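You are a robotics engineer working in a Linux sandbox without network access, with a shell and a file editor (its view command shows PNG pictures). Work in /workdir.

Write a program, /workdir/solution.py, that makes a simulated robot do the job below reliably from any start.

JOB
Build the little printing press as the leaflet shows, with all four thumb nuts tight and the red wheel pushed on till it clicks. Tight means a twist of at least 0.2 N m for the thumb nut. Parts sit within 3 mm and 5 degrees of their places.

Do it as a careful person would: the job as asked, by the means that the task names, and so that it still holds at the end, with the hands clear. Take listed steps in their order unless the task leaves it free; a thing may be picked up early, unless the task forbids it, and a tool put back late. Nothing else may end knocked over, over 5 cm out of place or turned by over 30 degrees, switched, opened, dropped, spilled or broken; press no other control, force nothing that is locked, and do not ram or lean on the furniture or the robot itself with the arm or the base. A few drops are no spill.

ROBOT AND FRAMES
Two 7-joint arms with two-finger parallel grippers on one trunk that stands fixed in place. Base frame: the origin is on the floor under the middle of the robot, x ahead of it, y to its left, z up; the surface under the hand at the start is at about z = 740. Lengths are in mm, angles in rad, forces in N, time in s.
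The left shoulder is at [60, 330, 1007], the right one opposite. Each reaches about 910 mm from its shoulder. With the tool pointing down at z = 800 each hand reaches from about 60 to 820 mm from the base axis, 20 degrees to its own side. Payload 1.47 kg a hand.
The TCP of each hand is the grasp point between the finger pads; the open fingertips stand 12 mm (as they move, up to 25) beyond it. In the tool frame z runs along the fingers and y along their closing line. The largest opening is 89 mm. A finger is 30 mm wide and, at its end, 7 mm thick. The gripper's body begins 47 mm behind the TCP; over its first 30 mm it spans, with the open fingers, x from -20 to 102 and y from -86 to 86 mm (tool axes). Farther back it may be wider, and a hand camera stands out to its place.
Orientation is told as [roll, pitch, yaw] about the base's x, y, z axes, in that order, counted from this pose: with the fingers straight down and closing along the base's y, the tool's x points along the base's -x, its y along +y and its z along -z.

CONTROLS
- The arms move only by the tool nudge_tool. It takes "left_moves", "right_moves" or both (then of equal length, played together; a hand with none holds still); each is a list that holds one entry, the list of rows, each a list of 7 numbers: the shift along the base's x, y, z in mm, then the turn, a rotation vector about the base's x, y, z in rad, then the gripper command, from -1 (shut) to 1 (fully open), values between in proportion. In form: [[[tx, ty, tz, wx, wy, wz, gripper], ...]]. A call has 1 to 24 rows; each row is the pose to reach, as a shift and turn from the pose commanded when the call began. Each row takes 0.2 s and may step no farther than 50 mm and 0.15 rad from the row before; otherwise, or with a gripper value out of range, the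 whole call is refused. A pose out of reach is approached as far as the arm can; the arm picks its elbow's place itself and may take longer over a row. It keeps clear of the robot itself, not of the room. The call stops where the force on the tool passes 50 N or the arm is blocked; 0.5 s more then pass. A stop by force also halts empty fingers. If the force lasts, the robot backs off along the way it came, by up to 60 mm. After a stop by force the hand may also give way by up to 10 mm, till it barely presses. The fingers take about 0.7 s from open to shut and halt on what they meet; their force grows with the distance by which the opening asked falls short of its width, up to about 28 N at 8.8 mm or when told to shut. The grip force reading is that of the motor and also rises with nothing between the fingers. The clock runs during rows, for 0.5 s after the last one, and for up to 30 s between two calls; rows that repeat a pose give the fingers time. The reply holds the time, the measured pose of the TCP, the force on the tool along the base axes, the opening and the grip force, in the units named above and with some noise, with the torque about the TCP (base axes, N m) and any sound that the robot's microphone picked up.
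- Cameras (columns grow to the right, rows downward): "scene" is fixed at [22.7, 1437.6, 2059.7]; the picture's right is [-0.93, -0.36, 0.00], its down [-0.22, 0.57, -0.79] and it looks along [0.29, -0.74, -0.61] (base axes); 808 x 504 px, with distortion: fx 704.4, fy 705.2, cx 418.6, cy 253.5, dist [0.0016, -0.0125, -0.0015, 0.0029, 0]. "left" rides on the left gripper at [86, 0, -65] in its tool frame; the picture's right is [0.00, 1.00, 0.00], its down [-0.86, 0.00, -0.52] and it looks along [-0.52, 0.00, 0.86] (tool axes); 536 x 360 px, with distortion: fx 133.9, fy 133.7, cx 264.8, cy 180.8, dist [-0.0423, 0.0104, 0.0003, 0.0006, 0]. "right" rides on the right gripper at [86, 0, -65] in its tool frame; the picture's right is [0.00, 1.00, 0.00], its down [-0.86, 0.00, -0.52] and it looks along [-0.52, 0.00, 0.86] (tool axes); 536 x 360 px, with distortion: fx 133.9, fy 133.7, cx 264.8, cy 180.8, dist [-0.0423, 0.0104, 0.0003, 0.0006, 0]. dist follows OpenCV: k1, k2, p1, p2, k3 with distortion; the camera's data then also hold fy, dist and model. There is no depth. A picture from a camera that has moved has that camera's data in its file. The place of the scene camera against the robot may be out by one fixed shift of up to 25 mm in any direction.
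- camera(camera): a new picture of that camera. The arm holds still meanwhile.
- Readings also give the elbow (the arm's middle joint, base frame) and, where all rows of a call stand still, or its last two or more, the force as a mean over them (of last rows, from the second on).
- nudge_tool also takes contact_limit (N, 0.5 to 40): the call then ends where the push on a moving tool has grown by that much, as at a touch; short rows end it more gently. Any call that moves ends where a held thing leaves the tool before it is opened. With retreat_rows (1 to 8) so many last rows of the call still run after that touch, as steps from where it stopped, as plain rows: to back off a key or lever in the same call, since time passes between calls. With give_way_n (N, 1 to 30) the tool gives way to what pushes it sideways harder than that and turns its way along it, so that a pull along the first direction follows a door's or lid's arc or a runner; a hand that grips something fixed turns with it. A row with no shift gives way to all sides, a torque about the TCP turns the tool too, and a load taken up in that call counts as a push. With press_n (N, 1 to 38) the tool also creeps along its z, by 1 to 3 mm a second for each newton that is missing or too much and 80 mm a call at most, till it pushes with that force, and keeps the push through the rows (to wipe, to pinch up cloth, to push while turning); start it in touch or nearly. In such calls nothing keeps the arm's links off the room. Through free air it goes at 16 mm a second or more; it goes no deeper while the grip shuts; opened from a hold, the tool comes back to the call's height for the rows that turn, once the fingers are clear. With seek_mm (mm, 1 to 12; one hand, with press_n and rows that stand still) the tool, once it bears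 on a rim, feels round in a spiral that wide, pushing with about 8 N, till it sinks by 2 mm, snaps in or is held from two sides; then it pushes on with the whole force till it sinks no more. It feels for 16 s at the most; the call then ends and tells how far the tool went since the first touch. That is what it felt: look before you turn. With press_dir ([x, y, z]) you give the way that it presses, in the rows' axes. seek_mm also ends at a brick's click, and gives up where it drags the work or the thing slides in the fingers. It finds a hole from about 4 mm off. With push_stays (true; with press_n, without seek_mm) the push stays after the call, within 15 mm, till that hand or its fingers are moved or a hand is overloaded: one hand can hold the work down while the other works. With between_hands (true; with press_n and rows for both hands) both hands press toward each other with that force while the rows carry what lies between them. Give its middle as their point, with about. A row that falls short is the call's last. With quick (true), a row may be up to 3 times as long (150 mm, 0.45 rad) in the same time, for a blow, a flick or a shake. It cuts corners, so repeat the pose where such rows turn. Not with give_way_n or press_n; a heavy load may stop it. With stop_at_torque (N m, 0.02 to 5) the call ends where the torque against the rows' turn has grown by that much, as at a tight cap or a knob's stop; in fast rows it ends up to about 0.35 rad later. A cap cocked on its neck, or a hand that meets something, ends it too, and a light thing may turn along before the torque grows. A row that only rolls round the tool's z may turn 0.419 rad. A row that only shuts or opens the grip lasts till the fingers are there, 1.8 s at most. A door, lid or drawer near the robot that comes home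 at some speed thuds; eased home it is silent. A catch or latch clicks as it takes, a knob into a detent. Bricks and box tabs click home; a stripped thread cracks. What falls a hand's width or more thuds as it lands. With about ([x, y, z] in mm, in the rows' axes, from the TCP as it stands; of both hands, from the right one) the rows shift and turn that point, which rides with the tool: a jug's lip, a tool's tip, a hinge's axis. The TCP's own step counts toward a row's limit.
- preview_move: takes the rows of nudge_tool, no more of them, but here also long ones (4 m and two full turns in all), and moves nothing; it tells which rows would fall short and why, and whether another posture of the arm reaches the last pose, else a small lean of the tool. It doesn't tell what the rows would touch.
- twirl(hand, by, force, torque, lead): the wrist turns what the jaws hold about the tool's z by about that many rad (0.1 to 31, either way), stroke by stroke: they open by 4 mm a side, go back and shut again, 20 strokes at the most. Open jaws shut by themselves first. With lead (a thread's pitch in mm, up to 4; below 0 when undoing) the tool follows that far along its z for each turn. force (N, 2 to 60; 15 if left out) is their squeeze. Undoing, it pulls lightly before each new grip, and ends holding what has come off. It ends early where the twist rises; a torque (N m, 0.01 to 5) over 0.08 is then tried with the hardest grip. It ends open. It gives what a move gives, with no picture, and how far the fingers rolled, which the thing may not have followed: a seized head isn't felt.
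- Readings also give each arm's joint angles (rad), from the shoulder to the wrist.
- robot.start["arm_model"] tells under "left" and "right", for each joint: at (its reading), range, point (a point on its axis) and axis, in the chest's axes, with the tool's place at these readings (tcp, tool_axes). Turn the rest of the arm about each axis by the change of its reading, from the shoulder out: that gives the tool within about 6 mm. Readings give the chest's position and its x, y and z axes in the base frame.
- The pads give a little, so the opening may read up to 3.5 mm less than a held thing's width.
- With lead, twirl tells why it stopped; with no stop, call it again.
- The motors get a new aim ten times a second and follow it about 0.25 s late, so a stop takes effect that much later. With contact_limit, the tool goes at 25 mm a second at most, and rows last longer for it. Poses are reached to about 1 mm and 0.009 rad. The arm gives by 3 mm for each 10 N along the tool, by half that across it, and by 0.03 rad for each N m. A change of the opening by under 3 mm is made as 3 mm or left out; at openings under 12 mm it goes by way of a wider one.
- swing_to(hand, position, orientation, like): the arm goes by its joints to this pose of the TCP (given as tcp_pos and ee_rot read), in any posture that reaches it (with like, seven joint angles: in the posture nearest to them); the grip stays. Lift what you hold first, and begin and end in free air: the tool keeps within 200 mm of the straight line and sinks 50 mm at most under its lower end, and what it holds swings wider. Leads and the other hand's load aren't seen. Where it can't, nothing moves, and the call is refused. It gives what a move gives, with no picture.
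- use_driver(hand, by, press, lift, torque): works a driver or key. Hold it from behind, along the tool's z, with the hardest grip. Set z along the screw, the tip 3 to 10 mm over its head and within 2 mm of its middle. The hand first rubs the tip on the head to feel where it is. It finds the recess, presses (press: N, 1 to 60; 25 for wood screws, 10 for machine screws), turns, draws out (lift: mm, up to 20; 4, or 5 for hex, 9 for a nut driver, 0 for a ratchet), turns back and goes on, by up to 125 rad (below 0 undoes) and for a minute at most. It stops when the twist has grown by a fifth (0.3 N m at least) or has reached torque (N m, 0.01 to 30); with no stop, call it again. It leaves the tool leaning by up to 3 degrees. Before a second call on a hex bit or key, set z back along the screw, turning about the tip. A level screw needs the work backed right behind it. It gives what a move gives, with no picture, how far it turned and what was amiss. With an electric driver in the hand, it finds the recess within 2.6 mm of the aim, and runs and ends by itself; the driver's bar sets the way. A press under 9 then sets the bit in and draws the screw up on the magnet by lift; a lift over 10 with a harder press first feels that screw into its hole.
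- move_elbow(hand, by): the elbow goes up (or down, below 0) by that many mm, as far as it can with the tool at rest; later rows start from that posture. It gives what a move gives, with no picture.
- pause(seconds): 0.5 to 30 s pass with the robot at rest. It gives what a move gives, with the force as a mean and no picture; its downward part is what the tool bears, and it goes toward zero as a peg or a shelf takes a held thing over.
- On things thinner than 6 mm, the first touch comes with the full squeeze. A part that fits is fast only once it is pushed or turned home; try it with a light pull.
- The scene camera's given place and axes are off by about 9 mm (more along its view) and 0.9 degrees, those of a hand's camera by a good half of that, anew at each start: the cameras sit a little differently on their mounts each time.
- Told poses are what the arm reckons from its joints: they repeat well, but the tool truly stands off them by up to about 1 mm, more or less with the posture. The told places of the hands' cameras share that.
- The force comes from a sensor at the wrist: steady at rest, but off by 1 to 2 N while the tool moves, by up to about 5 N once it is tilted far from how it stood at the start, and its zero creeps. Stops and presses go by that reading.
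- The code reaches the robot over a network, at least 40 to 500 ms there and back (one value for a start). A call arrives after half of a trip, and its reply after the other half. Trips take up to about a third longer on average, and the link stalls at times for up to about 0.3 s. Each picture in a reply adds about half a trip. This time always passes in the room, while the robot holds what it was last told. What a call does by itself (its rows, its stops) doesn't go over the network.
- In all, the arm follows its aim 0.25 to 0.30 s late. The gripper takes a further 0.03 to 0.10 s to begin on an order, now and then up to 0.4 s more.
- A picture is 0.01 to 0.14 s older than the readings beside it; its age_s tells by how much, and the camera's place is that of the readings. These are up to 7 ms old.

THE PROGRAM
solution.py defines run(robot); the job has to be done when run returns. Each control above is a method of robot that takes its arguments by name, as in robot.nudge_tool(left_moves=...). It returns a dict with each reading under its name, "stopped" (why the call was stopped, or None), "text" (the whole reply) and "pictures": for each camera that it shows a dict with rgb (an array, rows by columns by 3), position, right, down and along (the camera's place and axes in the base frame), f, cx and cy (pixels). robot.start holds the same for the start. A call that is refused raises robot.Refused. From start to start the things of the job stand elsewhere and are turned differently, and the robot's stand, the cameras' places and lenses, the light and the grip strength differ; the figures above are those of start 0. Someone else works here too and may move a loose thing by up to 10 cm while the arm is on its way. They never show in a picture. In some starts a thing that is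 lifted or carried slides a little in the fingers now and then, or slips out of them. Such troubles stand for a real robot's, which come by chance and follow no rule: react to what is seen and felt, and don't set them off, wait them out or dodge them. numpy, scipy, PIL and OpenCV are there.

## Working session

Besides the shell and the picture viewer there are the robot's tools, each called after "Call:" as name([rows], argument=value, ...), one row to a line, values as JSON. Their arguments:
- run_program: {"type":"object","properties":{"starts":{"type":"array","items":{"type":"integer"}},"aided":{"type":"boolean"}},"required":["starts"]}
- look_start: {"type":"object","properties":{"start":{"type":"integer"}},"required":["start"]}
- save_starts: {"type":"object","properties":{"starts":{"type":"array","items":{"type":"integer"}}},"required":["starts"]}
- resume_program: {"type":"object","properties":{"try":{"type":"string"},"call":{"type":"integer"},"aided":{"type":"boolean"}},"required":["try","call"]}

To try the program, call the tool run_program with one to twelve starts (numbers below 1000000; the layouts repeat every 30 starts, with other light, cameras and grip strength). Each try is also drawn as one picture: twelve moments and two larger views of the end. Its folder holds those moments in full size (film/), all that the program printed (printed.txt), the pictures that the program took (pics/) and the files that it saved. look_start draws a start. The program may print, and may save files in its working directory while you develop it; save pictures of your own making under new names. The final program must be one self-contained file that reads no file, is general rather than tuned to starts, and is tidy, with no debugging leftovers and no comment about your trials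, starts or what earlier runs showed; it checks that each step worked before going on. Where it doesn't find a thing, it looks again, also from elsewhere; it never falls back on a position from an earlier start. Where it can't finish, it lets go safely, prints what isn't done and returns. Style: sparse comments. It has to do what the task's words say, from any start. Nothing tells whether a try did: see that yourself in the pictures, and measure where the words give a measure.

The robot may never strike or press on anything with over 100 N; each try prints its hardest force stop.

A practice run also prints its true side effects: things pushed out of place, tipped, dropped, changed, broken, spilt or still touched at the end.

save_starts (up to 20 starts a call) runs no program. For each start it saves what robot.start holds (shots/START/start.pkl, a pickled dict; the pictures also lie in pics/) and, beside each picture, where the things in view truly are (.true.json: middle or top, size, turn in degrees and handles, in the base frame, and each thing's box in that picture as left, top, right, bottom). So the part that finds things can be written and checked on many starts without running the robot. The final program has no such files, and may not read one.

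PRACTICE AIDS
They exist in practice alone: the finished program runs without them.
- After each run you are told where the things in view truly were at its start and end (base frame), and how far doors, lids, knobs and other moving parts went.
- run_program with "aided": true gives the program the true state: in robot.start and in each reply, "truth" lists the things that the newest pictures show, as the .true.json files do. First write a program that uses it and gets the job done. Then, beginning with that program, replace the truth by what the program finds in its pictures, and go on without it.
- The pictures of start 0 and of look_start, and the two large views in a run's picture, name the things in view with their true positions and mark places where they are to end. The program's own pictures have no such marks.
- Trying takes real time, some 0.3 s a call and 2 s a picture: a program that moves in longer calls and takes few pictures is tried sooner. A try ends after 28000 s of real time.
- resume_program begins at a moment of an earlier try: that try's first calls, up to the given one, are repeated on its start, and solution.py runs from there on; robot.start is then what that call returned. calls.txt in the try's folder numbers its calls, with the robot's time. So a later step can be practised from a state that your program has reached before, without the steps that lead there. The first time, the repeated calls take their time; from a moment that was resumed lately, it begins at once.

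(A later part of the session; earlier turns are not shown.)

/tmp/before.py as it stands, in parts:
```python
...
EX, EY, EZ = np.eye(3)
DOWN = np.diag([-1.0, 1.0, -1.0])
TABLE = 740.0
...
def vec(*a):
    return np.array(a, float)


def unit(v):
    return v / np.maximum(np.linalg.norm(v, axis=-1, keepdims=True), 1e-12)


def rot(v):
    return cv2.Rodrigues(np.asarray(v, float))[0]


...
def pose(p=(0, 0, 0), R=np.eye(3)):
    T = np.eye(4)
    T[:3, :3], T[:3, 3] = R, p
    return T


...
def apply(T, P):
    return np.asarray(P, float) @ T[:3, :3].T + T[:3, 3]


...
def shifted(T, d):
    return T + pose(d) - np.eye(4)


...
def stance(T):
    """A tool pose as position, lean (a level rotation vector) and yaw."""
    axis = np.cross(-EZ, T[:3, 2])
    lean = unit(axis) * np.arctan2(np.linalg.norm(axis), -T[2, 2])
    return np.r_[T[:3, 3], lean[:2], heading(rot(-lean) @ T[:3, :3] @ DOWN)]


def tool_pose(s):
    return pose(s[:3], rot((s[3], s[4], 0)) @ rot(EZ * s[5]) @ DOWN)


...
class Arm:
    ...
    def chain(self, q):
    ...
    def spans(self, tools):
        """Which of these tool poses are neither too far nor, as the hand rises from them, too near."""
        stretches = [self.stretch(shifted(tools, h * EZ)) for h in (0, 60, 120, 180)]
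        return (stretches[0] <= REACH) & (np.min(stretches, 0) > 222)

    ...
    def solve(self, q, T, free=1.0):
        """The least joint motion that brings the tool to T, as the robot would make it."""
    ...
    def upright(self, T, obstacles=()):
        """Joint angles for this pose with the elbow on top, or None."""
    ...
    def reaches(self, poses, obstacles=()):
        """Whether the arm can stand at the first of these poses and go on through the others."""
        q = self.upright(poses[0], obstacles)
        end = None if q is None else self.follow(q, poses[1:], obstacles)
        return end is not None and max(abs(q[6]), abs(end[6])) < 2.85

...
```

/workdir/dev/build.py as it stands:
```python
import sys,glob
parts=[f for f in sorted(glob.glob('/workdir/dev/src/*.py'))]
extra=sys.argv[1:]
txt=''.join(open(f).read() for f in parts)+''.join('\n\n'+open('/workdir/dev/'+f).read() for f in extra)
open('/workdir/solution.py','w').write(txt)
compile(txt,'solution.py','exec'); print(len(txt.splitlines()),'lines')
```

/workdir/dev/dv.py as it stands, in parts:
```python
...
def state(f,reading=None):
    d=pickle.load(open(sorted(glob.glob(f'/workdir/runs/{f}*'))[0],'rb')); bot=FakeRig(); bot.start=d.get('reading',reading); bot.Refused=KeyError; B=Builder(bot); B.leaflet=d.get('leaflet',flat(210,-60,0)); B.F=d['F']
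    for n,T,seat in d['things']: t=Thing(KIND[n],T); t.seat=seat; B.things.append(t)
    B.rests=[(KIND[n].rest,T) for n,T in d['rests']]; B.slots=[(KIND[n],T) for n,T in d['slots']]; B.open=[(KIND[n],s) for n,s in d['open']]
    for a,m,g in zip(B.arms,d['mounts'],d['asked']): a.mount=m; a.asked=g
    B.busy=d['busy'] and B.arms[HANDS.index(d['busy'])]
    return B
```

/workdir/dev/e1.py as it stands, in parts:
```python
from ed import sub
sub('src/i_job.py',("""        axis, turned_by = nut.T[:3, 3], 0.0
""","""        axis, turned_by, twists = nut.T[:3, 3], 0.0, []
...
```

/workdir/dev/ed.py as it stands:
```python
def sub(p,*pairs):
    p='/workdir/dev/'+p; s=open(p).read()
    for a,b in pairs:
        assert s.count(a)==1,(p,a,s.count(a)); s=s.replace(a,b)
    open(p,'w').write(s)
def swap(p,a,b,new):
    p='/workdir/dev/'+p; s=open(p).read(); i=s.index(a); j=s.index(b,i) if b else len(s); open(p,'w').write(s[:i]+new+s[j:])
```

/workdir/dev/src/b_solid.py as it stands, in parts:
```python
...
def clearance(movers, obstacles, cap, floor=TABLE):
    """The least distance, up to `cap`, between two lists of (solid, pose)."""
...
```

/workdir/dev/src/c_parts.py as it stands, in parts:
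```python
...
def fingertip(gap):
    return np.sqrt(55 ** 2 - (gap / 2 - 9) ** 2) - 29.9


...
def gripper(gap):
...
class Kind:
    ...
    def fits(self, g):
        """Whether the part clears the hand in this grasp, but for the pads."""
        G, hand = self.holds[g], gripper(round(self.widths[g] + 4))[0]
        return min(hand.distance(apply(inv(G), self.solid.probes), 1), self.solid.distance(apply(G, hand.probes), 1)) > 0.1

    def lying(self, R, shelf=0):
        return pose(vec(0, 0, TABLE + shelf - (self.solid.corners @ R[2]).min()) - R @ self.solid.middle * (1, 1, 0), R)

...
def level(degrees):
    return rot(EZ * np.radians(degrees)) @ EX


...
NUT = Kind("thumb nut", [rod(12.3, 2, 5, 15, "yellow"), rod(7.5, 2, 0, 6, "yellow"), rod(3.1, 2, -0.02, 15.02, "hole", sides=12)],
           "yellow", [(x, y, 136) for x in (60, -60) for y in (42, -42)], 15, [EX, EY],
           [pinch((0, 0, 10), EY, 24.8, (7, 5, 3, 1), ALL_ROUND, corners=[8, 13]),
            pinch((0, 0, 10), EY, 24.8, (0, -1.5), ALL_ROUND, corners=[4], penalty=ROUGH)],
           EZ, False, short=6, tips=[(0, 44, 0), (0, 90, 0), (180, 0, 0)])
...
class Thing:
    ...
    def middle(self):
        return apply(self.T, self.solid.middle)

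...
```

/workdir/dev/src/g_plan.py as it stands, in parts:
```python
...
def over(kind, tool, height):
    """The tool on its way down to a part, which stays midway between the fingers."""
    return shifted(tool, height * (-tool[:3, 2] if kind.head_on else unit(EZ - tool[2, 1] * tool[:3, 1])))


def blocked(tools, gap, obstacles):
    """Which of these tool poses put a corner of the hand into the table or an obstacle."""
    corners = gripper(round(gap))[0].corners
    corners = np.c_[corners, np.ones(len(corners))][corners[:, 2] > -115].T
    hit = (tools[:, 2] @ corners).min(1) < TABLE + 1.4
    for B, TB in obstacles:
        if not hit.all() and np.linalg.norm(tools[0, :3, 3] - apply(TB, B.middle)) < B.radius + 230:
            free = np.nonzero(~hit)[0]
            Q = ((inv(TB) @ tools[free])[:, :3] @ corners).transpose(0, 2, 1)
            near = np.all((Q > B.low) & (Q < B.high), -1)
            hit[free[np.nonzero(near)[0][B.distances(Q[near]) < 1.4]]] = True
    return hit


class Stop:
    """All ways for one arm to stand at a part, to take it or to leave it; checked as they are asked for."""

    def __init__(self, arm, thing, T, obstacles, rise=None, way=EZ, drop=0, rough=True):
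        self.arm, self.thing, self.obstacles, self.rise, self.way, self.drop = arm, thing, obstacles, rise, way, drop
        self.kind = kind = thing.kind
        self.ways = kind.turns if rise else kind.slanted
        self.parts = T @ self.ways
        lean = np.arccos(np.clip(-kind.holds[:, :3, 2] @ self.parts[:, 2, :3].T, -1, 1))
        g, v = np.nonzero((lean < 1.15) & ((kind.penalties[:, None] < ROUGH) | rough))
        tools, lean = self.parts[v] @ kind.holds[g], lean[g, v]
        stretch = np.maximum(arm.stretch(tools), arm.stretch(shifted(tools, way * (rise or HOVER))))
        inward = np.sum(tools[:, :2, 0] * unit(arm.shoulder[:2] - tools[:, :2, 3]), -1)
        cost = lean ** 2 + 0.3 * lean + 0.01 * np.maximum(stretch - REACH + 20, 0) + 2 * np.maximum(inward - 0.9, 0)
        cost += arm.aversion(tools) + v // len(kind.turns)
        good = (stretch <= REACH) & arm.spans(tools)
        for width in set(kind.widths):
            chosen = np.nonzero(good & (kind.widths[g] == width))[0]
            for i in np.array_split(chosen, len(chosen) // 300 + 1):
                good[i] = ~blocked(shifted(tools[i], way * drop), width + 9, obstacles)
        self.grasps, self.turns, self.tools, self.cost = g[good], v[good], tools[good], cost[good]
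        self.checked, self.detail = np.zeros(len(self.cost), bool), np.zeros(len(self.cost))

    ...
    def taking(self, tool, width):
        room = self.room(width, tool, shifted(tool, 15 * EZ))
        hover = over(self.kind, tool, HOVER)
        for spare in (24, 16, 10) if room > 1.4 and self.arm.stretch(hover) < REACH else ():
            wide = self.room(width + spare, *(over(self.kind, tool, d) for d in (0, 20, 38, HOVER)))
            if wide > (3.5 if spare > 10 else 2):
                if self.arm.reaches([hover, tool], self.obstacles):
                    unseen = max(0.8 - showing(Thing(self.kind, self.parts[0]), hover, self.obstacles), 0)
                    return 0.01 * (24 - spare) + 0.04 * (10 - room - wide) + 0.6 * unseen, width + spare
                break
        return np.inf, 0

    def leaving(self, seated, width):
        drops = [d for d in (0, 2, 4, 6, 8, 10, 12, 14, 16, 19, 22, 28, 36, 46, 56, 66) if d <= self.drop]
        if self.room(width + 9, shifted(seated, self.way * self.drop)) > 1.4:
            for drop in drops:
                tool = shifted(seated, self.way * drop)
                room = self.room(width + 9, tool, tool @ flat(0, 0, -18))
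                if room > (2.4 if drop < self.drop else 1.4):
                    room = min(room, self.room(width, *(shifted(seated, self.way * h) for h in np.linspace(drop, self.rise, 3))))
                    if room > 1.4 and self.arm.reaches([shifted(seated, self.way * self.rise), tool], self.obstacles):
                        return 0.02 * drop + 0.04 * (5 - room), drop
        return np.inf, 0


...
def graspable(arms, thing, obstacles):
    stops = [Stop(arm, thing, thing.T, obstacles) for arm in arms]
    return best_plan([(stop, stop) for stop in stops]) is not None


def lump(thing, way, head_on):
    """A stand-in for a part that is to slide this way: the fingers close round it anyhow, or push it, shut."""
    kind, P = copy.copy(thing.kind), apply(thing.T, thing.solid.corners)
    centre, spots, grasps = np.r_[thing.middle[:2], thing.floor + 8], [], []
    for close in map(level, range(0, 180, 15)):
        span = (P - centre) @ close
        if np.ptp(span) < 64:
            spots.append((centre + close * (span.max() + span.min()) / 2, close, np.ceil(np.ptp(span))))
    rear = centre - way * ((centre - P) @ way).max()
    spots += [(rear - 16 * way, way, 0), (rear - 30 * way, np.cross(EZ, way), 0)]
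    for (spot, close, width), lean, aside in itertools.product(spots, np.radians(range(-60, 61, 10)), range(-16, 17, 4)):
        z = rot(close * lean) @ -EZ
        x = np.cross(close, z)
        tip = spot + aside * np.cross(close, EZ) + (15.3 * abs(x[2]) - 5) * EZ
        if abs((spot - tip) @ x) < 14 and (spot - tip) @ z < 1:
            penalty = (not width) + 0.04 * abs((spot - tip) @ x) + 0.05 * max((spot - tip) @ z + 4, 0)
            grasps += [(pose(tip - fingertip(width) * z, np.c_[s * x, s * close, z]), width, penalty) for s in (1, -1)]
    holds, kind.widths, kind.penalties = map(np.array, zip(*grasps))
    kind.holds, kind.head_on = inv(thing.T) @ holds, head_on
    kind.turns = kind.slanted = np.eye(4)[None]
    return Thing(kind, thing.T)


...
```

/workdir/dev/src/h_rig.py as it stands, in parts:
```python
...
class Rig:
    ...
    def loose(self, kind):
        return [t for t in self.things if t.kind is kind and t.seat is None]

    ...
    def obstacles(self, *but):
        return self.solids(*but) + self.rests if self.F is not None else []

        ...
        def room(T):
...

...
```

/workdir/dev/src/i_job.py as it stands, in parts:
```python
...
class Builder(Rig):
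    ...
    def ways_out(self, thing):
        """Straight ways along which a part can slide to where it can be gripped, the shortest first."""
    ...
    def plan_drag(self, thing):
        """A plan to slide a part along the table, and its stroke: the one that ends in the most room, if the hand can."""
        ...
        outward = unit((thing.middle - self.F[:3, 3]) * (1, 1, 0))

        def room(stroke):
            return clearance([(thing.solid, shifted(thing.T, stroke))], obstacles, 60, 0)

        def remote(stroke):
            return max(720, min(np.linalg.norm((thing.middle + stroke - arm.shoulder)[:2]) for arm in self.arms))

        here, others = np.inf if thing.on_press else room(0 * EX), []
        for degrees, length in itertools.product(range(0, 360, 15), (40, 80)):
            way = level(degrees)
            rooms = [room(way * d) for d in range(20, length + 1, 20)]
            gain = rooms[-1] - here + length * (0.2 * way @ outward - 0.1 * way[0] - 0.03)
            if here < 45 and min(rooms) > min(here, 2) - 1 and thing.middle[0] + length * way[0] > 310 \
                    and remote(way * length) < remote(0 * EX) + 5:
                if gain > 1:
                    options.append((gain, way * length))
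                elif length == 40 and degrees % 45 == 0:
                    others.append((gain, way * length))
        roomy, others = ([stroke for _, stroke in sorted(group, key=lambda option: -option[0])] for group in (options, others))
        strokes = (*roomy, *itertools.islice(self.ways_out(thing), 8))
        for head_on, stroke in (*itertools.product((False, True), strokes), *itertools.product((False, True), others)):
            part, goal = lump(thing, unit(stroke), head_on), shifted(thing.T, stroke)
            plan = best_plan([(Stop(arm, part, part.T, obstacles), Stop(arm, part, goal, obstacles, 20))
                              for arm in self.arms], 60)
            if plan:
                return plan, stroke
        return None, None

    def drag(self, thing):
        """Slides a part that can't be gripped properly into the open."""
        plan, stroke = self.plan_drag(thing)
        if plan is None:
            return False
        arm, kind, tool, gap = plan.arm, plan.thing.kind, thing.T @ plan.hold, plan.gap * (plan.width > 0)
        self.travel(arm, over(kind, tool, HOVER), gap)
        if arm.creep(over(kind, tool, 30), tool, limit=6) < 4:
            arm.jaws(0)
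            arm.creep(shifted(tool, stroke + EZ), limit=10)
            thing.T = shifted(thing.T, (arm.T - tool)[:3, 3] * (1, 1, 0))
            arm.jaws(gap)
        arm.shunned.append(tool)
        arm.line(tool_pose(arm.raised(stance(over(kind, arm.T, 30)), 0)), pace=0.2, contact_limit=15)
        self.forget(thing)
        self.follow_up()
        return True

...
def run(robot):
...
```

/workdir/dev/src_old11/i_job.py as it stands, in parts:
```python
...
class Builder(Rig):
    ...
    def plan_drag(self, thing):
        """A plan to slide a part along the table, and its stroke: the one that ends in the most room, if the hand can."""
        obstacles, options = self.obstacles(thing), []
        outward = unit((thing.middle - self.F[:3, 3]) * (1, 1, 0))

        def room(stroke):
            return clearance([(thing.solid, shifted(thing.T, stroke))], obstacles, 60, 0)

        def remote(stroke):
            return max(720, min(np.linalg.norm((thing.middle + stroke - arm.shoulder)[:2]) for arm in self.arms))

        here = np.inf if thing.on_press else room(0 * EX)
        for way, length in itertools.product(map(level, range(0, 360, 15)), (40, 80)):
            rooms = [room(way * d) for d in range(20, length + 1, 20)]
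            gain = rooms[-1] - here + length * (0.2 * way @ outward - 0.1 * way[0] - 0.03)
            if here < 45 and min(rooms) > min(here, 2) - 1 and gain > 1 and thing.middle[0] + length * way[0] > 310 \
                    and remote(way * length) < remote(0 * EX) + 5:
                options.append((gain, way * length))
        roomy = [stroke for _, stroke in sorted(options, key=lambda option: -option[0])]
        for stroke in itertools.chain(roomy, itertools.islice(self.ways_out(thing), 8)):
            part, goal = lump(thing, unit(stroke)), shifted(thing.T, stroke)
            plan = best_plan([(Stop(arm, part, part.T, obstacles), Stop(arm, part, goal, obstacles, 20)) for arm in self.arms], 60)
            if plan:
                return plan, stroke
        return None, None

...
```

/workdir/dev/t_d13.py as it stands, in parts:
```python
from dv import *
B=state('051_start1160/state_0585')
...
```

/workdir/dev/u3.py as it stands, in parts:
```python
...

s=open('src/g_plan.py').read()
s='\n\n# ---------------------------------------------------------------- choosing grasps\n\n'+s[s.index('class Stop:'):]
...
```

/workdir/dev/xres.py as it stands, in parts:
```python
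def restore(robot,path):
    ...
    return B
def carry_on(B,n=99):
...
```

```bash
cd /workdir/dev; export OMP_NUM_THREADS=1 OPENBLAS_NUM_THREADS=1; cat > t_d14.py <<'E'
from dv import *
B=state('051_start1160/state_0585')
t=B.loose(NUT)[0]; obs=B.obstacles(t)
print(B.arms[1].limits.T)
for arm in B.arms:
  for s in ([542,-112,769,0,-60,180],[502,-112,769,0,-60,180],[543,-84,769,0,-60,180],[545,-112,769,0,-55,180],[543,-108,769,-16,-58,165],[543,-117,769,16,-58,-165]):
    T=tool_pose(np.r_[s[:3],np.radians(s[3:])])
    for P in (shifted(T,-55*T[:3,2]),T):
        arm.follow=lambda q,p,o=(): arm.solve(q,p[0])
        q,f=arm.upright(P); del arm.follow
        print(arm.hand,s,q.round(2),None if f is None else (round(f[:,2].min()-TABLE),round(np.linalg.norm(f[0]-arm.shoulder))),arm.upright(P,obs) is not None, round(clearance([(gripper(25)[0],P)],obs,5),1))
E
python t_d14.py
```

```text
[[-3.05 -2.02 -3.05 -0.05 -3.05 -1.66 -3.05]
 [ 3.05  2.06  3.05  3.16  3.05  3.11  3.05]]
left [542, -112, 769, 0, -60, 180] [ 23.82  23.09   1.16   7.87 -89.49  68.13   3.64] None False 5
left [542, -112, 769, 0, -60, 180] [ 1.12  1.14  0.    1.39  1.54 -0.89 -0.72] (103, 571) True 3.3
left [502, -112, 769, 0, -60, 180] [-54.27  49.11 -12.98 -10.    -3.28 -33.87 -13.59] None False 5
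left [502, -112, 769, 0, -60, 180] [-43.15 -24.42   0.19  14.46 -33.24 -11.64   2.49] (205, 477) False 3.3
left [543, -84, 769, 0, -60, 180] [ 36.35 -40.05   4.3    4.96  42.5  -17.93  13.5 ] None False 5
left [543, -84, 769, 0, -60, 180] [ 1.09  1.07  0.    1.58  1.42 -0.89 -0.57] (97, 541) True 3.3
left [545, -112, 769, 0, -55, 180] [-109.48    4.84   -1.96    7.73   -5.43   61.25   11.46] (174, 562) False 5
left [545, -112, 769, 0, -55, 180] [ 27.19 -16.34  10.61  58.89 -12.05  37.8    7.46] None False 2.1
left [543, -108, 769, -16, -58, 165] [-37.74  -8.28  90.08 -16.41  52.16   6.89 -18.35] None False 5
left [543, -108, 769, -16, -58, 165] [ 1.03  0.98  0.    1.82  0.95 -0.83 -0.31] (89, 493) True 1.6
left [543, -117, 769, 16, -58, -165] [ 1.08  0.77  0.    1.69 -1.37  1.04  2.34] (225, 519) True 5
left [543, -117, 769, 16, -58, -165] [ 1.09  1.72  0.34  0.16 -4.59 -1.3  -1.39] None False 1.7
right [542, -112, 769, 0, -60, 180] [ 0.86  0.68  0.    2.52 -5.45 -1.09  0.05] (114, 320) False 5
right [542, -112, 769, 0, -60, 180] [ 0.75  0.81  0.    2.36 -5.54 -1.07  0.02] (87, 364) False 3.3
right [502, -112, 769, 0, -60, 180] [ 0.74  0.2   0.    2.62 -2.23  0.83  2.85] (243, 294) True 5
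right [502, -112, 769, 0, -60, 180] [ 0.84  0.79  0.    2.46 -5.49 -1.12  0.09] (87, 336) False 3.3
right [543, -84, 769, 0, -60, 180] [ 0.71  0.31  0.    2.45 -2.22  0.78  2.79] (242, 339) True 5
right [543, -84, 769, 0, -60, 180] [ 0.82  0.83  0.    2.28 -5.45 -1.03 -0.03] (87, 384) False 3.3
right [545, -112, 769, 0, -55, 180] [ 0.6   0.25  0.    2.47 -2.26  0.64  2.74] (259, 336) True 5
right [545, -112, 769, 0, -55, 180] [ 0.74  0.74  0.    2.37 -5.52 -0.94 -0.03] (108, 362) False 2.1
right [543, -108, 769, -16, -58, 165] [ 0.78  0.36  0.    2.38 -1.84  0.89  2.68] (238, 358) True 5
right [543, -108, 769, -16, -58, 165] [ 0.67  0.49  0.    2.26 -1.96  0.86  2.72] (212, 390) True 1.6
right [543, -117, 769, 16, -58, -165] [ 0.58  0.67  0.    2.66  0.29 -1.23  0.07] (113, 280) True 5
right [543, -117, 769, 16, -58, -165] [ 0.54  0.79  0.    2.47  0.25 -1.17  0.04] (86, 334) True 1.7
```

```bash
cd /workdir/dev; export OMP_NUM_THREADS=1 OPENBLAS_NUM_THREADS=1; python - <<'E'
from ed import sub,swap
sub('src/g_plan.py',('''    for (spot, close, width), lean, aside in itertools.product(spots, np.radians(range(-60, 61, 10)), range(-16, 17, 4)):
''','''    leans = np.radians([-65, -60, -55, -45, -30, 30, 45, 55, 60, 65] if head_on else range(-60, 61, 10))
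    for (spot, close, width), lean, aside in itertools.product(spots, leans, range(-16, 17, 2 if head_on else 4)):
'''))
E
sed -i 's/^obs=B.obstacles(t)/sys.exit()/' t_d13.py; python t_d13.py
cat > t_d15.py <<'E'
from dv import *
B=state('051_start1160/state_0585')
t=B.loose(NUT)[0]
for lie in (0,3,2):
  for gap in (1,5,10):
    out=[]
    for y in (-40,-20,-8,0,12,30):
        T=NUT.lying(NUT.lies[lie]); r=apply(T,NUT.solid.corners)[:,0].max()
        t.T=shifted(T,vec(578-gap-r,-100+y,0))
        t0=time.time()
        if graspable(B.arms,t,B.obstacles(t)): out.append('grasp'); continue
        p,s=B.plan_drag(t)
        out.append((f"{'H' if p.thing.kind.head_on else 'v'}{p.width:.0f}{s[:2].round()}" if p else '--')+f' {time.time()-t0:.0f}s')
    print(lie,gap,out,flush=True)
E
timeout 560 python t_d15.py
```

```text
[ 559.91 -112.45  747.33]
39.32072734832764 [-80.   0.   0.]
left 25.0 35.0 [ 541.9  -117.28  767.43] [  16.82  -62.79 -165.  ]
0 1 ['-- 74s', '-- 74s', '-- 77s', 'grasp', '-- 67s', '-- 73s']
Still running in the background as job /tmp/bash_jobs.1000/6b446a76bcfa (pid 10447).
```

```bash
cat /tmp/bash_jobs.1000/6b446a76bcfa/stdout; cat /tmp/bash_jobs.1000/6b446a76bcfa/rc; cd /workdir/dev; diff -r src src_old11 | grep -c '^[<>]'; ps aux | grep t_d15 | head -3
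```

```text
[ 559.91 -112.45  747.33]
39.32072734832764 [-80.   0.   0.]
left 25.0 35.0 [ 541.9  -117.28  767.43] [  16.82  -62.79 -165.  ]
0 1 ['-- 74s', '-- 74s', '-- 77s', 'grasp', '-- 67s', '-- 73s']
124
78
agent    10478  0.0  0.0   4320  2692 ?        S    14:54   0:00 grep t_d15
```

```bash
cd /workdir/dev; export OMP_NUM_THREADS=1 OPENBLAS_NUM_THREADS=1; cat > t_d16.py <<'E'
from dv import *
B=state('051_start1160/state_0585')
t=B.loose(NUT)[0]
T=NUT.lying(NUT.lies[0]); r=apply(T,NUT.solid.corners)[:,0].max()
t.T=shifted(T,vec(578-1-r,-140,0)); obs=B.obstacles(t)
print(B.F[:3,3],t.middle,clearance([(t.solid,t.T)],obs,60,0),[(S.low,S.high) for S,T in obs[:3]])
print([w.round() for w in itertools.islice(B.ways_out(t),8)])
for stroke in (vec(-40,0,0),vec(0,-40,0),vec(0,40,0)):
  for ho in (False,True):
    part=lump(t,unit(stroke),ho)
    for arm in B.arms[1:]:
        s=Stop(arm,part,part.T,obs); n=0
        for i in np.argsort(s.cost):
            k=s.grasps[i]; tool=s.tools[i]; w=part.kind.widths[k]
            a=s.room(w,tool,shifted(tool,15*EZ))
            if a>-1 and n<6: n+=1; print(stroke,ho,w,stance(tool)[:3].round(),np.degrees(stance(tool)[3:]).round(),round(a,1),round(s.room(w+10,*(over(part.kind,tool,d) for d in (0,20,38,55))),1), bool(arm.reaches([over(part.kind,tool,55),tool],obs)),part.kind.fits(k))
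        print(stroke,ho,len(s.cost))
E
timeout 300 python t_d16.py; grep -n "def obstacles" -A14 src/h_rig.py; grep -n "def clearance" -A16 src/b_solid.py
```

```text
[650.02 -99.17 739.93] [ 564.7  -140.    747.52] 1.0593713485718865 [(array([ -72., -125.,    0.]), array([ 72., 125., 151.])), (array([  -6., -235.,    0.]), array([190., 235., 340.])), (array([ 185., -720.,    0.]), array([445., 620., 120.]))]
[array([-19.,   5.,   0.]), array([-20.,   0.,   0.]), array([-19.,  -5.,   0.]), array([-17., -10.,   0.]), array([-14., -14.,   0.]), array([-10., -17.,   0.]), array([-10.,  39.,   0.]), array([-20.,  35.,   0.])]
[-40.   0.   0.] False 25.0 [ 547. -140.  769.] [ -0. -60. 180.] 1.7 1.3 False True
[-40.   0.   0.] False 1
[-40.   0.   0.] True 25.0 [ 549. -140.  769.] [ -0. -60. 180.] -0.3 0.2 False True
[-40.   0.   0.] True 25.0 [ 547. -140.  769.] [ -0. -60. 180.] 1.7 2.2 False True
[-40.   0.   0.] True 25.0 [ 548. -140.  767.] [ -0. -65. 180.] 0.9 1.4 False True
[-40.   0.   0.] True 25.0 [ 546. -140.  767.] [ -0. -65. 180.] 2.9 3.2 False True
[-40.   0.   0.] True 4
[  0. -40.   0.] False 25.0 [ 547. -140.  769.] [ -0. -60. 180.] 1.7 1.3 False True
[  0. -40.   0.] False 0.0 [ 548. -112.  768.] [  0. -60. 180.] -0.2 1.1 False True
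[  0. -40.   0.] False 2
[  0. -40.   0.] True 25.0 [ 549. -140.  769.] [ -0. -60. 180.] -0.3 0.2 False True
[  0. -40.   0.] True 25.0 [ 547. -140.  769.] [ -0. -60. 180.] 1.7 2.2 False True
[  0. -40.   0.] True 0.0 [ 548. -112.  768.] [  0. -60. 180.] -0.2 1.1 False True
[  0. -40.   0.] True 25.0 [ 548. -140.  767.] [ -0. -65. 180.] 0.9 1.4 False True
[  0. -40.   0.] True 25.0 [ 546. -140.  767.] [ -0. -65. 180.] 2.9 3.2 False True
[  0. -40.   0.] True 0.0 [ 549. -112.  767.] [  0. -65. 180.] 0.8 0.3 False True
[  0. -40.   0.] True 7
[ 0. 40.  0.] False 0.0 [ 552. -168.  770.] [  0. -10. 180.] 1.1 1.1 True True
[ 0. 40.  0.] False 0.0 [ 548. -168.  770.] [  0. -10. 180.] 1.1 1.1 True True
[ 0. 40.  0.] False 0.0 [ 556. -168.  770.] [  0. -10. 180.] 1.1 1.1 True True
[ 0. 40.  0.] False 0.0 [ 548. -168.  768.] [  0. -60. 180.] 1.7 1.2 False True
[ 0. 40.  0.] False 25.0 [ 547. -140.  769.] [ -0. -60. 180.] 1.7 1.3 False True
[ 0. 40.  0.] False 5
[ 0. 40.  0.] True 25.0 [ 549. -140.  769.] [ -0. -60. 180.] -0.3 0.2 False True
[ 0. 40.  0.] True 25.0 [ 547. -140.  769.] [ -0. -60. 180.] 1.7 2.2 False True
[ 0. 40.  0.] True 0.0 [ 548. -168.  768.] [  0. -60. 180.] 1.7 1.2 False True
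[ 0. 40.  0.] True 25.0 [ 548. -140.  767.] [ -0. -65. 180.] 0.9 1.4 False True
[ 0. 40.  0.] True 25.0 [ 546. -140.  767.] [ -0. -65. 180.] 2.9 3.2 False True
[ 0. 40.  0.] True 0.0 [ 547. -168.  767.] [  0. -65. 180.] 2.9 2.4 False True
[ 0. 40.  0.] True 7
44:    def obstacles(self, *but):
45-        return self.solids(*but) + self.rests if self.F is not None else []
46-
47-    def parking(self, arm):
48-        return tool_pose(vec(360, 470 * arm.side, 1030, 0, 0, 1.57 * arm.side))
49-
50-    def park(self):
51-        if self.busy:
52-            self.travel(self.busy, self.parking(self.busy), hold=0)
53-        self.busy = None
54-
55-    def travel(self, arm, goal, gap=None, hold=2):
56-        """Goes through free air to `goal`: straight where the arm stays well placed, else by its joints, high up."""
57-        if self.busy is not arm:
58-            self.park()
73:def clearance(movers, obstacles, cap, floor=TABLE):
74-    """The least distance, up to `cap`, between two lists of (solid, pose)."""
75-    least = cap
76-    for A, TA in movers:
77-        lowest = apply(TA, A.corners)[:, 2].min()
78-        least = min(least, lowest - floor)
79-        for B, TB in obstacles:
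80-            if np.linalg.norm(apply(TA, A.middle) - apply(TB, B.middle)) < A.radius + B.radius + cap \
81-                    and lowest < apply(TB, B.corners)[:, 2].max() + cap:
82-                M = inv(TB) @ TA
83-                least = min(least, B.distance(apply(M, A.probes), cap), A.distance(apply(inv(M), B.probes), cap))
84-    return least
```

```bash
cd /workdir/dev; export OMP_NUM_THREADS=1 OPENBLAS_NUM_THREADS=1; rm -rf src_headon; cp -r src src_headon; cp src_old11/c_parts.py src_old11/g_plan.py src/; python - <<'E'
from ed import sub,swap
sub('src/g_plan.py',('''    holds, kind.widths, kind.penalties = map(np.array, zip(*grasps))
''','''    # Along a wall, only the narrow side of the fingers gets behind the part, with the hand leaning away.
    for lean, aside, sign in itertools.product(np.radians([-55, -45, -35, 35, 45, 55]), (0, -4, 4), (0, np.pi)):
        R = rot(way * lean) @ rot(EZ * (np.arctan2(way[1], way[0]) + sign)) @ DOWN
        tip = rear - 24 * way + aside * np.cross(EZ, way) + (7 * abs(R[2, 1]) - 5) * EZ
        grasps.append((pose(tip - fingertip(0) * R[:, 2], R), 0, 1.2 + 0.04 * abs(aside)))
    holds, kind.widths, kind.penalties = map(np.array, zip(*grasps))
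'''))
sub('src/i_job.py',('''        strokes = (*roomy, *itertools.islice(self.ways_out(thing), 8))
        for head_on, stroke in (*itertools.product((False, True), strokes), *itertools.product((False, True), others)):
            part, goal = lump(thing, unit(stroke), head_on), shifted(thing.T, stroke)
''','''        for stroke in itertools.chain(roomy, itertools.islice(self.ways_out(thing), 8), others):
            part, goal = lump(thing, unit(stroke)), shifted(thing.T, stroke)
'''))
E
cat > t_d15.py <<'E'
from dv import *
B=state('051_start1160/state_0585')
t=B.loose(NUT)[0]
for lie,gap in [(0,1),(3,5)] if sys.argv[1]=='0' else [(2,1),(3,1)]:
    out=[]
    for y in (-90,-40,-20,-8,12,30):
        T=NUT.lying(NUT.lies[lie]); r=apply(T,NUT.solid.corners)[:,0].max()
        t.T=shifted(T,vec(578-gap-r,-100+y,0))
        t0=time.time()
        if graspable(B.arms,t,B.obstacles(t)): print(lie,gap,y,'grasp',flush=True); continue
        p,s=B.plan_drag(t)
        print(lie,gap,y,(f"{p.arm.hand} w{p.width:.0f} {s[:2].round()} {np.degrees(stance(t.T@p.hold)[3:]).round()}" if p else '--')+f' {time.time()-t0:.0f}s',flush=True)
E
timeout 500 python t_d15.py 0 > o0.txt 2>&1 & timeout 500 python t_d15.py 1 > o1.txt 2>&1; wait; cat o0.txt o1.txt
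```

```text
0 1 -90 grasp
0 1 -40 -- 65s
0 1 -20 -- 67s
0 1 -8 -- 69s
0 1 12 -- 60s
0 1 30 -- 68s
3 5 -90 grasp
3 5 -40 -- 38s
3 5 -20 -- 43s
3 5 -8 -- 40s
3 5 12 right w25 [-69.  40.] [ -0. -60. 180.] 2s
3 5 30 -- 38s
2 1 -90 left w25 [-69. -40.] [ -0. -10.  -0.] 1s
2 1 -40 -- 22s
2 1 -20 -- 23s
2 1 -8 -- 20s
2 1 12 -- 21s
2 1 30 -- 23s
3 1 -90 left w25 [-69. -40.] [ -0. -10.  -0.] 1s
3 1 -40 -- 36s
3 1 -20 -- 38s
3 1 -8 -- 36s
3 1 12 -- 36s
3 1 30 -- 43s
```

```bash
cd /workdir/dev; export OMP_NUM_THREADS=1 OPENBLAS_NUM_THREADS=1; cat > t_d16.py <<'E'
from dv import *
B=state('051_start1160/state_0585')
t=B.loose(NUT)[0]
T=NUT.lying(NUT.lies[0]); r=apply(T,NUT.solid.corners)[:,0].max()
t.T=shifted(T,vec(578-1-r,-140,0)); obs=B.obstacles(t)
stroke=vec(0,-40,0); part=lump(t,unit(stroke))
for k in range(len(part.kind.holds)-36,len(part.kind.holds)):
    tool=t.T@part.kind.holds[k]
    if tool[0,2]>0 and part.kind.penalties[k]<1.21:
        print(stance(tool)[:3].round(),np.degrees(stance(tool)[3:]).round(),part.kind.fits(k),[(round(clearance([(gripper(g)[0],tool)],obs,5),1),round(clearance([(gripper(g)[0],tool)],[],5),1)) for g in (0,9,10)],blocked(tool[None],9,obs),[(a.spans(tool[None])[0],a.reaches([over(NUT,tool,55),tool],obs)) for a in B.arms])
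E
timeout 300 python t_d16.py
```

```text
[ 551. -104.  767.] [  0. -35. -90.] True [(np.float64(-8.3), np.float64(3.0)), (np.float64(-9.4), np.float64(-0.0)), (np.float64(-9.5), np.float64(-0.4))] [ True] [(np.True_, False), (np.True_, np.True_)]
[ 551. -104.  767.] [  0. -35.  90.] True [(np.float64(-8.3), np.float64(3.0)), (np.float64(-9.4), np.float64(-0.0)), (np.float64(-9.5), np.float64(-0.4))] [ True] [(np.True_, np.True_), (np.True_, np.True_)]
[ 547. -104.  765.] [  0. -45. -90.] True [(np.float64(-0.1), np.float64(3.0)), (np.float64(-0.9), np.float64(-0.6)), (np.float64(-1.0), np.float64(-1.0))] [ True] [(np.True_, np.True_), (np.True_, np.True_)]
[ 547. -104.  765.] [  0. -45.  90.] True [(np.float64(-0.1), np.float64(3.0)), (np.float64(-0.9), np.float64(-0.6)), (np.float64(-1.0), np.float64(-1.0))] [ True] [(np.True_, np.True_), (np.True_, np.True_)]
[ 545. -104.  763.] [  0. -55. -90.] True [(np.float64(0.3), np.float64(0.3)), (np.float64(-2.5), np.float64(-2.5)), (np.float64(-3.0), np.float64(-3.0))] [ True] [(np.True_, False), (np.True_, np.True_)]
[ 545. -104.  763.] [  0. -55.  90.] True [(np.float64(0.3), np.float64(0.3)), (np.float64(-2.5), np.float64(-2.5)), (np.float64(-3.0), np.float64(-3.0))] [ True] [(np.True_, False), (np.True_, np.True_)]
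```

```bash
cd /workdir/dev; export OMP_NUM_THREADS=1 OPENBLAS_NUM_THREADS=1; python - <<'E'
from ed import sub,swap
sub('src/g_plan.py',('[-55, -45, -35, 35, 45, 55]), (0, -4, 4)','[-50, -43, -35, 35, 43, 50]), (0, -3, 3)'),
('''def blocked(tools, gap, obstacles):''','''def opened(width, spare=9):
    """The opening of the fingers round a part; to push one, they stay shut."""
    return width and width + spare


def blocked(tools, gap, obstacles):'''),
('way * drop), width + 9, obstacles)','way * drop), opened(width), obstacles)'),
('self.room(width + spare, *(over','self.room(opened(width, spare), *(over'),
('0.6 * unseen, width + spare','0.6 * unseen, opened(width, spare)'),
('if self.room(width + 9, shifted(seated','if self.room(opened(width), shifted(seated'),
('room = self.room(width + 9, tool,','room = self.room(opened(width), tool,'))
sub('src/i_job.py',('thing.T @ plan.hold, plan.gap * (plan.width > 0)','thing.T @ plan.hold, plan.gap'))
E
timeout 500 python t_d15.py 0 > o0.txt 2>&1 & timeout 500 python t_d15.py 1 > o1.txt 2>&1; wait; cat o0.txt o1.txt
```

```text
0 1 -90 grasp
0 1 -40 right w0 [ -0. -80.] [ -0. -50. -90.] 6s
0 1 -20 right w0 [ -0. -40.] [ -0. -50. -90.] 65s
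0 1 -8 -- 72s
0 1 12 -- 66s
0 1 30 right w0 [ 0. 80.] [ -0. -50.  90.] 7s
3 5 -90 grasp
3 5 -40 left w0 [-21.  77.] [ 11. -42. 105.] 7s
3 5 -20 right w0 [-21. -77.] [-13. -48.  75.] 5s
3 5 -8 right w0 [-21. -77.] [-13. -48.  75.] 5s
3 5 12 right w25 [-69.  40.] [ -0. -60. 180.] 2s
3 5 30 right w0 [-21. -77.] [-13. -48.  75.] 6s
2 1 -90 left w25 [-69. -40.] [ -0. -10.  -0.] 0s
2 1 -40 left w0 [ 0. 40.] [ -0. -35.  90.] 20s
2 1 -20 -- 21s
2 1 -8 -- 21s
2 1 12 -- 22s
2 1 30 right w0 [ -0. -40.] [ -0. -35. -90.] 25s
3 1 -90 left w25 [-69. -40.] [ -0. -10.  -0.] 1s
3 1 -40 right w0 [ -0. -80.] [ -0. -50. -90.] 6s
3 1 -20 right w0 [ -0. -40.] [ -0. -50. -90.] 40s
3 1 -8 -- 41s
3 1 12 -- 43s
3 1 30 right w0 [ 0. 80.] [ -0. -50.  90.] 6s
```

```bash
cd /workdir/dev; export OMP_NUM_THREADS=1 OPENBLAS_NUM_THREADS=1; python - <<'E'
from ed import sub,swap
swap('src/i_job.py','''        here, others = np.inf if thing.on_press''','''            part, goal = lump(thing''',
'''        here = np.inf if thing.on_press else room(0 * EX)
        for degrees, length in itertools.product(range(0, 360, 15), (40, 80)):
            way = level(degrees)
            rooms = [room(way * d) for d in range(20, length + 1, 20)]
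            gain = rooms[-1] - here + length * (0.2 * way @ outward - 0.1 * way[0] - 0.03)
            if here < 45 and min(rooms) > min(here, 2) - 1 and (gain > 1 or degrees % 90 == 0) \\
                    and thing.middle[0] + length * way[0] > 310 and remote(way * length) < remote(0 * EX) + 5:
                options.append((gain, way * length))
        options.sort(key=lambda option: -option[0])
        roomy, others = ([stroke for gain, stroke in options if (gain > 1) == good] for good in (True, False))
        for stroke in itertools.chain(roomy, itertools.islice(self.ways_out(thing), 8), others):
''')
E
sed -i 's/for y in (-90,-40,-20,-8,12,30)/for y in (-20,-8,0,12)/; s/\[(0,1),(3,5)\]/[(0,1)]/' t_d15.py
timeout 500 python t_d15.py 0 > o0.txt 2>&1 & timeout 500 python t_d15.py 1 > o1.txt 2>&1; wait; cat o0.txt o1.txt; cat x8.py; sed -n 80,110p xlog.py
```

```text
0 1 -20 right w0 [ -0. -40.] [ -0. -50. -90.] 73s
0 1 -8 right w0 [ -0. -80.] [ -0. -35. -90.] 74s
0 1 0 grasp
0 1 12 left w0 [ 0. 80.] [ -0. -35.  90.] 64s
2 1 -20 left w0 [ 0. 80.] [ -0. -35.  90.] 25s
2 1 -8 right w0 [ -0. -80.] [ -0. -35. -90.] 21s
2 1 0 right w0 [ -0. -80.] [ -0. -35. -90.] 25s
2 1 12 left w0 [ 0. 80.] [ -0. -35.  90.] 23s
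3 1 -20 right w0 [ -0. -40.] [ -0. -50. -90.] 42s
3 1 -8 right w0 [ -0. -80.] [ -0. -35. -90.] 40s
3 1 0 right w25 [-69.  40.] [ -0. -60. 180.] 2s
3 1 12 left w0 [ 0. 80.] [ -0. -35.  90.] 39s
def run(robot):
    if robot.start['time_s']>1400:
        B=restore(robot,'/workdir/runs/047_start1137/state_0601.pkl'); X['calls']=646
        B.loose(WHITE)[0].T=overturned(shifted(B.seat_pose(WHITE,1),18*EZ)); B.seated(TOP,0).T=shifted(B.seat_pose(TOP,0),EX); B.busy=B.arms[1]; B.arms[1].asked=0.0
    else:
        B=restore(robot,'/workdir/runs/047_start1098/state_0377.pkl')
    carry_on(B,1)
wrapm(Builder,'recover',None,True)
_sl=Builder.sight_load
def sight_load(self,arm,view):
    h=arm.load.hold; r=_sl(self,arm,view); log('load',round(r,2),dd(arm.load.hold,h),true_err(arm.load)); return r
Builder.sight_load=sight_load
wrapm(Builder,'sight_frame',lambda s,r,v:log('frame',dd(r,s.F)[:3]),True)
_sg=Builder.sight_loose
def sight_loose(self,thing,view,*a):
    T=thing.T; _sg(self,thing,view,*a); log('examine',round(max(X['find'][-2:]),2),dd(thing.T,T),true_err(thing))
Builder.sight_loose=sight_loose
_fi=Find.__init__
def fi(self,*a,**k):
    _fi(self,*a,**k); X['find']=X.get('find',[])[-3:]+[self.mark]
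Find.__init__=fi
_creep=Arm.creep
def creep(self,*goals,**k):
    goal=goals[-1]; f=self.force; r=_creep(self,*goals,**k); log('creep',dd(self.T,goal)[:3],(self.force-f).round(1),'STOP' if self.rig.reading['stopped'] else ''); return r
Arm.creep=creep
_run=run
def run(robot):
    t0=time.process_time()
    try: _run(robot)
    except Exception: log(traceback.format_exc()); raise
    log('end; cpu',round(time.process_time()-t0),'MB',__import__('resource').getrusage(0).ru_maxrss//1000)
```

```bash
cd /workdir/dev; export OMP_NUM_THREADS=1 OPENBLAS_NUM_THREADS=1; python - <<'E'
from ed import sub,swap
sub('src/g_plan.py',
('''    """All ways for one arm to stand at a part, to take it or to leave it; checked as they are asked for."""

    def __init__(self, arm, thing, T, obstacles, rise=None, way=EZ, drop=0, rough=True):
        self.arm, self.thing, self.obstacles, self.rise, self.way, self.drop = arm, thing, obstacles, rise, way, drop
''','''    """All ways for one arm to stand at a part, to take it or to leave it; checked as they are asked for."""

    def __init__(self, arm, thing, T, obstacles, rise=None, way=EZ, drop=0, rough=True, stroke=None):
        self.arm, self.thing, self.obstacles, self.rise, self.way, self.drop = arm, thing, obstacles, rise, way, drop
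        self.track = [] if stroke is None else [-share * stroke for share in (0.2, 0.4, 0.6, 0.8)]
'''),
('''        if self.room(opened(width), shifted(seated, self.way * self.drop)) > 1.4:
''','''        if self.room(opened(width), shifted(seated, self.way * self.drop)) > 1.4 \\
                and self.room(width, *(shifted(seated, back) for back in self.track)) > 1.4:
'''))
sub('src/i_job.py',('Stop(arm, part, goal, obstacles, 20))','Stop(arm, part, goal, obstacles, 20, stroke=stroke))'))
open('x8.py','w').write('''def run(robot):
    carry_on(restore(robot,'/workdir/runs/051_start1160/state_0585.pkl'),1)
''')
E
python build.py xlog.py xres.py x8.py; sed -n 584,588p ../runs/051_start1160/calls.txt | cut -c1-150
timeout 500 python t_d15.py 0 > o0.txt 2>&1 & timeout 500 python t_d15.py 1 > o1.txt 2>&1; wait; cat o0.txt o1.txt
```

```text
2373 lines
584 1594.2 s nudge_tool
585 1596.0 s nudge_tool
586 1630.1 s nudge_tool
587 1631.5 s nudge_tool
588 1634.7 s nudge_tool
0 1 -20 right w0 [ -0. -40.] [ -0. -50. -90.] 70s
0 1 -8 -- 69s
0 1 0 grasp
0 1 12 -- 59s
2 1 -20 -- 26s
2 1 -8 right w0 [ 0. 80.] [ -0. -50.  90.] 25s
2 1 0 right w0 [ 0. 80.] [ -0. -50.  90.] 24s
2 1 12 right w0 [ 0. 80.] [ -0. -50.  90.] 21s
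3 1 -20 right w0 [ -0. -40.] [ -0. -50. -90.] 36s
3 1 -8 -- 38s
3 1 0 right w25 [-69.  40.] [ -0. -60. 180.] 2s
3 1 12 -- 36s
```

```bash
cd /workdir/dev; export OMP_NUM_THREADS=1 OPENBLAS_NUM_THREADS=1; cat > t_d16.py <<'E'
from dv import *
B=state('051_start1160/state_0585')
t=B.loose(NUT)[0]
T=NUT.lying(NUT.lies[0]); r=apply(T,NUT.solid.corners)[:,0].max()
t.T=shifted(T,vec(578-1-r,-108,0)); obs=B.obstacles(t)
for stroke in (vec(0,-80,0),vec(0,80,0)):
  part=lump(t,unit(stroke))
  for k in range(len(part.kind.holds)-36,len(part.kind.holds)):
    tool=t.T@part.kind.holds[k]
    if tool[0,2]>0.65:
        c=lambda T:float(round(clearance([(gripper(0)[0],T)],obs,5),1))
        print(stance(tool)[:3].round(),np.degrees(stance(tool)[3:]).round(),[c(shifted(tool,s*stroke)) for s in (0,.2,.4,.6,.8,1)],c(shifted(tool,15*EZ)),c(shifted(tool,stroke+20*EZ)),[(int(a.reaches([over(NUT,tool,55),tool],obs)),int(a.reaches([shifted(tool,stroke+20*EZ),shifted(tool,stroke)],obs))) for a in B.arms])
E
timeout 300 python t_d16.py
```

```text
[548. -72. 766.] [  0. -43. -90.] [3.0, -1.8, -1.8, 0.5, 3.0, 3.0] 5.0 5.0 [(1, 1), (1, 1)]
[548. -72. 766.] [  0. -43.  90.] [3.0, -1.8, -1.8, 0.5, 3.0, 3.0] 5.0 5.0 [(1, 1), (1, 1)]
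[545. -72. 766.] [  0. -43. -90.] [3.0, 0.8, 0.8, 1.8, 3.0, 3.0] 5.0 5.0 [(1, 1), (1, 1)]
[545. -72. 766.] [  0. -43.  90.] [3.0, 0.8, 0.8, 1.8, 3.0, 3.0] 5.0 5.0 [(1, 1), (1, 1)]
[551. -72. 766.] [  0. -43. -90.] [3.0, -4.0, -4.4, 0.5, 3.0, 3.0] 4.9 5.0 [(1, 1), (1, 1)]
[551. -72. 766.] [  0. -43.  90.] [3.0, -4.0, -4.4, 0.5, 3.0, 3.0] 4.9 5.0 [(1, 1), (1, 1)]
[546. -72. 764.] [  0. -50. -90.] [2.3, 2.3, 2.3, 2.3, 2.3, 2.3] 5.0 5.0 [(0, 0), (1, 0)]
[546. -72. 764.] [  0. -50.  90.] [2.3, 2.3, 2.3, 2.3, 2.3, 2.3] 5.0 5.0 [(0, 0), (1, 0)]
[543. -72. 764.] [  0. -50. -90.] [2.3, 2.3, 2.3, 2.3, 2.3, 2.3] 5.0 5.0 [(0, 0), (1, 0)]
[543. -72. 764.] [  0. -50.  90.] [2.3, 2.3, 2.3, 2.3, 2.3, 2.3] 5.0 5.0 [(0, 0), (1, 0)]
[549. -72. 764.] [  0. -50. -90.] [2.3, 1.6, 1.6, 2.3, 2.3, 2.3] 5.0 5.0 [(0, 0), (1, 0)]
[549. -72. 764.] [  0. -50.  90.] [2.3, 1.6, 1.6, 2.3, 2.3, 2.3] 5.0 5.0 [(0, 0), (1, 0)]
[ 546. -144.  764.] [  0. -50.  90.] [2.3, 2.3, 2.3, 2.3, 2.3, 2.3] 5.0 5.0 [(0, 1), (1, 1)]
[ 546. -144.  764.] [  0. -50. -90.] [2.3, 2.3, 2.3, 2.3, 2.3, 2.3] 5.0 5.0 [(0, 1), (1, 1)]
[ 549. -144.  764.] [  0. -50.  90.] [2.3, 2.3, 1.6, 1.6, 1.9, 2.3] 5.0 5.0 [(0, 1), (1, 1)]
[ 549. -144.  764.] [  0. -50. -90.] [2.3, 2.3, 1.6, 1.6, 1.9, 2.3] 5.0 5.0 [(0, 1), (1, 1)]
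[ 543. -144.  764.] [  0. -50.  90.] [2.3, 2.3, 2.3, 2.3, 2.3, 2.3] 5.0 5.0 [(0, 1), (1, 1)]
[ 543. -144.  764.] [  0. -50. -90.] [2.3, 2.3, 2.3, 2.3, 2.3, 2.3] 5.0 5.0 [(0, 1), (1, 1)]
[ 548. -144.  766.] [  0. -43.  90.] [3.0, 3.0, -1.7, -1.8, -0.3, 3.0] 5.0 5.0 [(1, 1), (1, 1)]
[ 548. -144.  766.] [  0. -43. -90.] [3.0, 3.0, -1.7, -1.8, -0.3, 3.0] 5.0 5.0 [(1, 1), (1, 1)]
[ 551. -144.  766.] [  0. -43.  90.] [3.0, 3.0, -4.0, -4.4, -1.0, 3.0] 5.0 4.9 [(1, 1), (1, 1)]
[ 551. -144.  766.] [  0. -43. -90.] [3.0, 3.0, -4.0, -4.4, -1.0, 3.0] 5.0 4.9 [(1, 1), (1, 1)]
[ 545. -144.  766.] [  0. -43.  90.] [3.0, 3.0, 0.8, 0.8, 1.3, 3.0] 5.0 5.0 [(1, 1), (1, 1)]
[ 545. -144.  766.] [  0. -43. -90.] [3.0, 3.0, 0.8, 0.8, 1.3, 3.0] 5.0 5.0 [(1, 1), (1, 1)]
```

```bash
cd /workdir/dev; export OMP_NUM_THREADS=1 OPENBLAS_NUM_THREADS=1; python - <<'E'
from ed import sub,swap
sub('src/g_plan.py',('''    for lean, aside, sign in itertools.product(np.radians([-50, -43, -35, 35, 43, 50]), (0, -3, 3), (0, np.pi)):
        R = rot(way * lean) @''','''    for lean, side, aside, sign in itertools.product(np.radians([35, 42, 46, 50]), (1, -1), (0, -3, 3), (0, np.pi)):
        R = rot(way * side * lean) @'''))
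E
python build.py xlog.py xres.py x8.py
timeout 500 python t_d15.py 0 > o0.txt 2>&1 & timeout 500 python t_d15.py 1 > o1.txt 2>&1; wait; cat o0.txt o1.txt
```

```text
2373 lines
0 1 -20 right w0 [ -0. -40.] [ -0. -50. -90.] 60s
0 1 -8 -- 64s
0 1 0 grasp
0 1 12 -- 56s
2 1 -20 -- 22s
2 1 -8 -- 21s
2 1 0 -- 24s
2 1 12 -- 22s
3 1 -20 right w0 [ -0. -40.] [ -0. -50. -90.] 34s
3 1 -8 -- 36s
3 1 0 right w25 [-69.  40.] [ -0. -60. 180.] 2s
3 1 12 -- 36s
```

Call:
resume_program(try="051_start1160", call=585)

```text
start 1160: the program ran to its end; ended at 2060 s after 147 calls; force stops 0; side effects: none; picture: runs/052_start1160/film.png
truly, at the start (base frame, mm): bronze bearing middle [531.0, -24.0, 750.0], turned 171.0 degrees; white bearing middle [594.0, -368.0, 753.0], turned -91.0 degrees; black bridge middle [687.0, -560.0, 753.0], turned 103.0 degrees; bronze bearing middle [467.0, -221.0, 750.0], turned -16.0 degrees; white bearing middle [516.0, -169.0, 753.0], turned 87.0 degrees; black bridge middle [365.0, -340.0, 753.0], turned 117.0 degrees; drive roller middle [681.0, 106.0, 766.0], turned -92.0 degrees; dark top roller middle [697.0, 180.0, 768.0], turned -92.0 degrees; orange guide roller middle [699.0, 247.0, 757.0], turned -92.0 degrees; orange guide roller middle [701.0, 297.0, 757.0], turned -92.0 degrees; brown press bed middle [736.0, -350.0, 767.0], turned -84.0 degrees; thumb nut middle [431.0, -6.0, 747.0], turned -131.0 degrees; thumb nut middle [539.0, 107.0, 747.0], turned -92.0 degrees; thumb nut middle [526.0, -66.0, 747.0], turned -7.0 degrees; thumb nut middle [480.0, -10.0, 747.0], turned -174.0 degrees; red hand wheel middle [817.0, 53.0, 798.0], turned -102.0 degrees
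truly, at the end (base frame, mm): bronze bearing middle [590.0, -100.0, 801.0], turned -90.0 degrees; white bearing middle [710.0, -100.0, 853.0], turned 90.0 degrees; black bridge middle [590.0, -101.0, 881.0], turned -90.0 degrees; white bearing middle [590.0, -100.0, 853.0], turned 90.0 degrees; black bridge middle [710.0, -100.0, 881.0], turned 90.0 degrees; drive roller middle [636.0, -100.0, 804.0], turned -90.0 degrees; dark top roller middle [651.0, -100.0, 848.0], turned 90.0 degrees; orange guide roller middle [650.0, -20.0, 813.0], turned 90.0 degrees; orange guide roller middle [650.0, -179.0, 813.0], turned 90.0 degrees; brown press bed middle [650.0, -100.0, 833.0], turned -90.0 degrees; thumb nut middle [590.0, -142.0, 883.0], turned 8.0 degrees; thumb nut middle [710.0, -142.0, 883.0], turned 29.0 degrees; thumb nut middle [710.0, -58.0, 883.0], turned 28.0 degrees; thumb nut middle [590.0, -58.0, 883.0], turned 22.0 degrees; red hand wheel middle [817.0, 53.0, 798.0], turned -102.0 degrees; bed rest middle [726.0, -376.0, 748.0], turned -81.0 degrees
```

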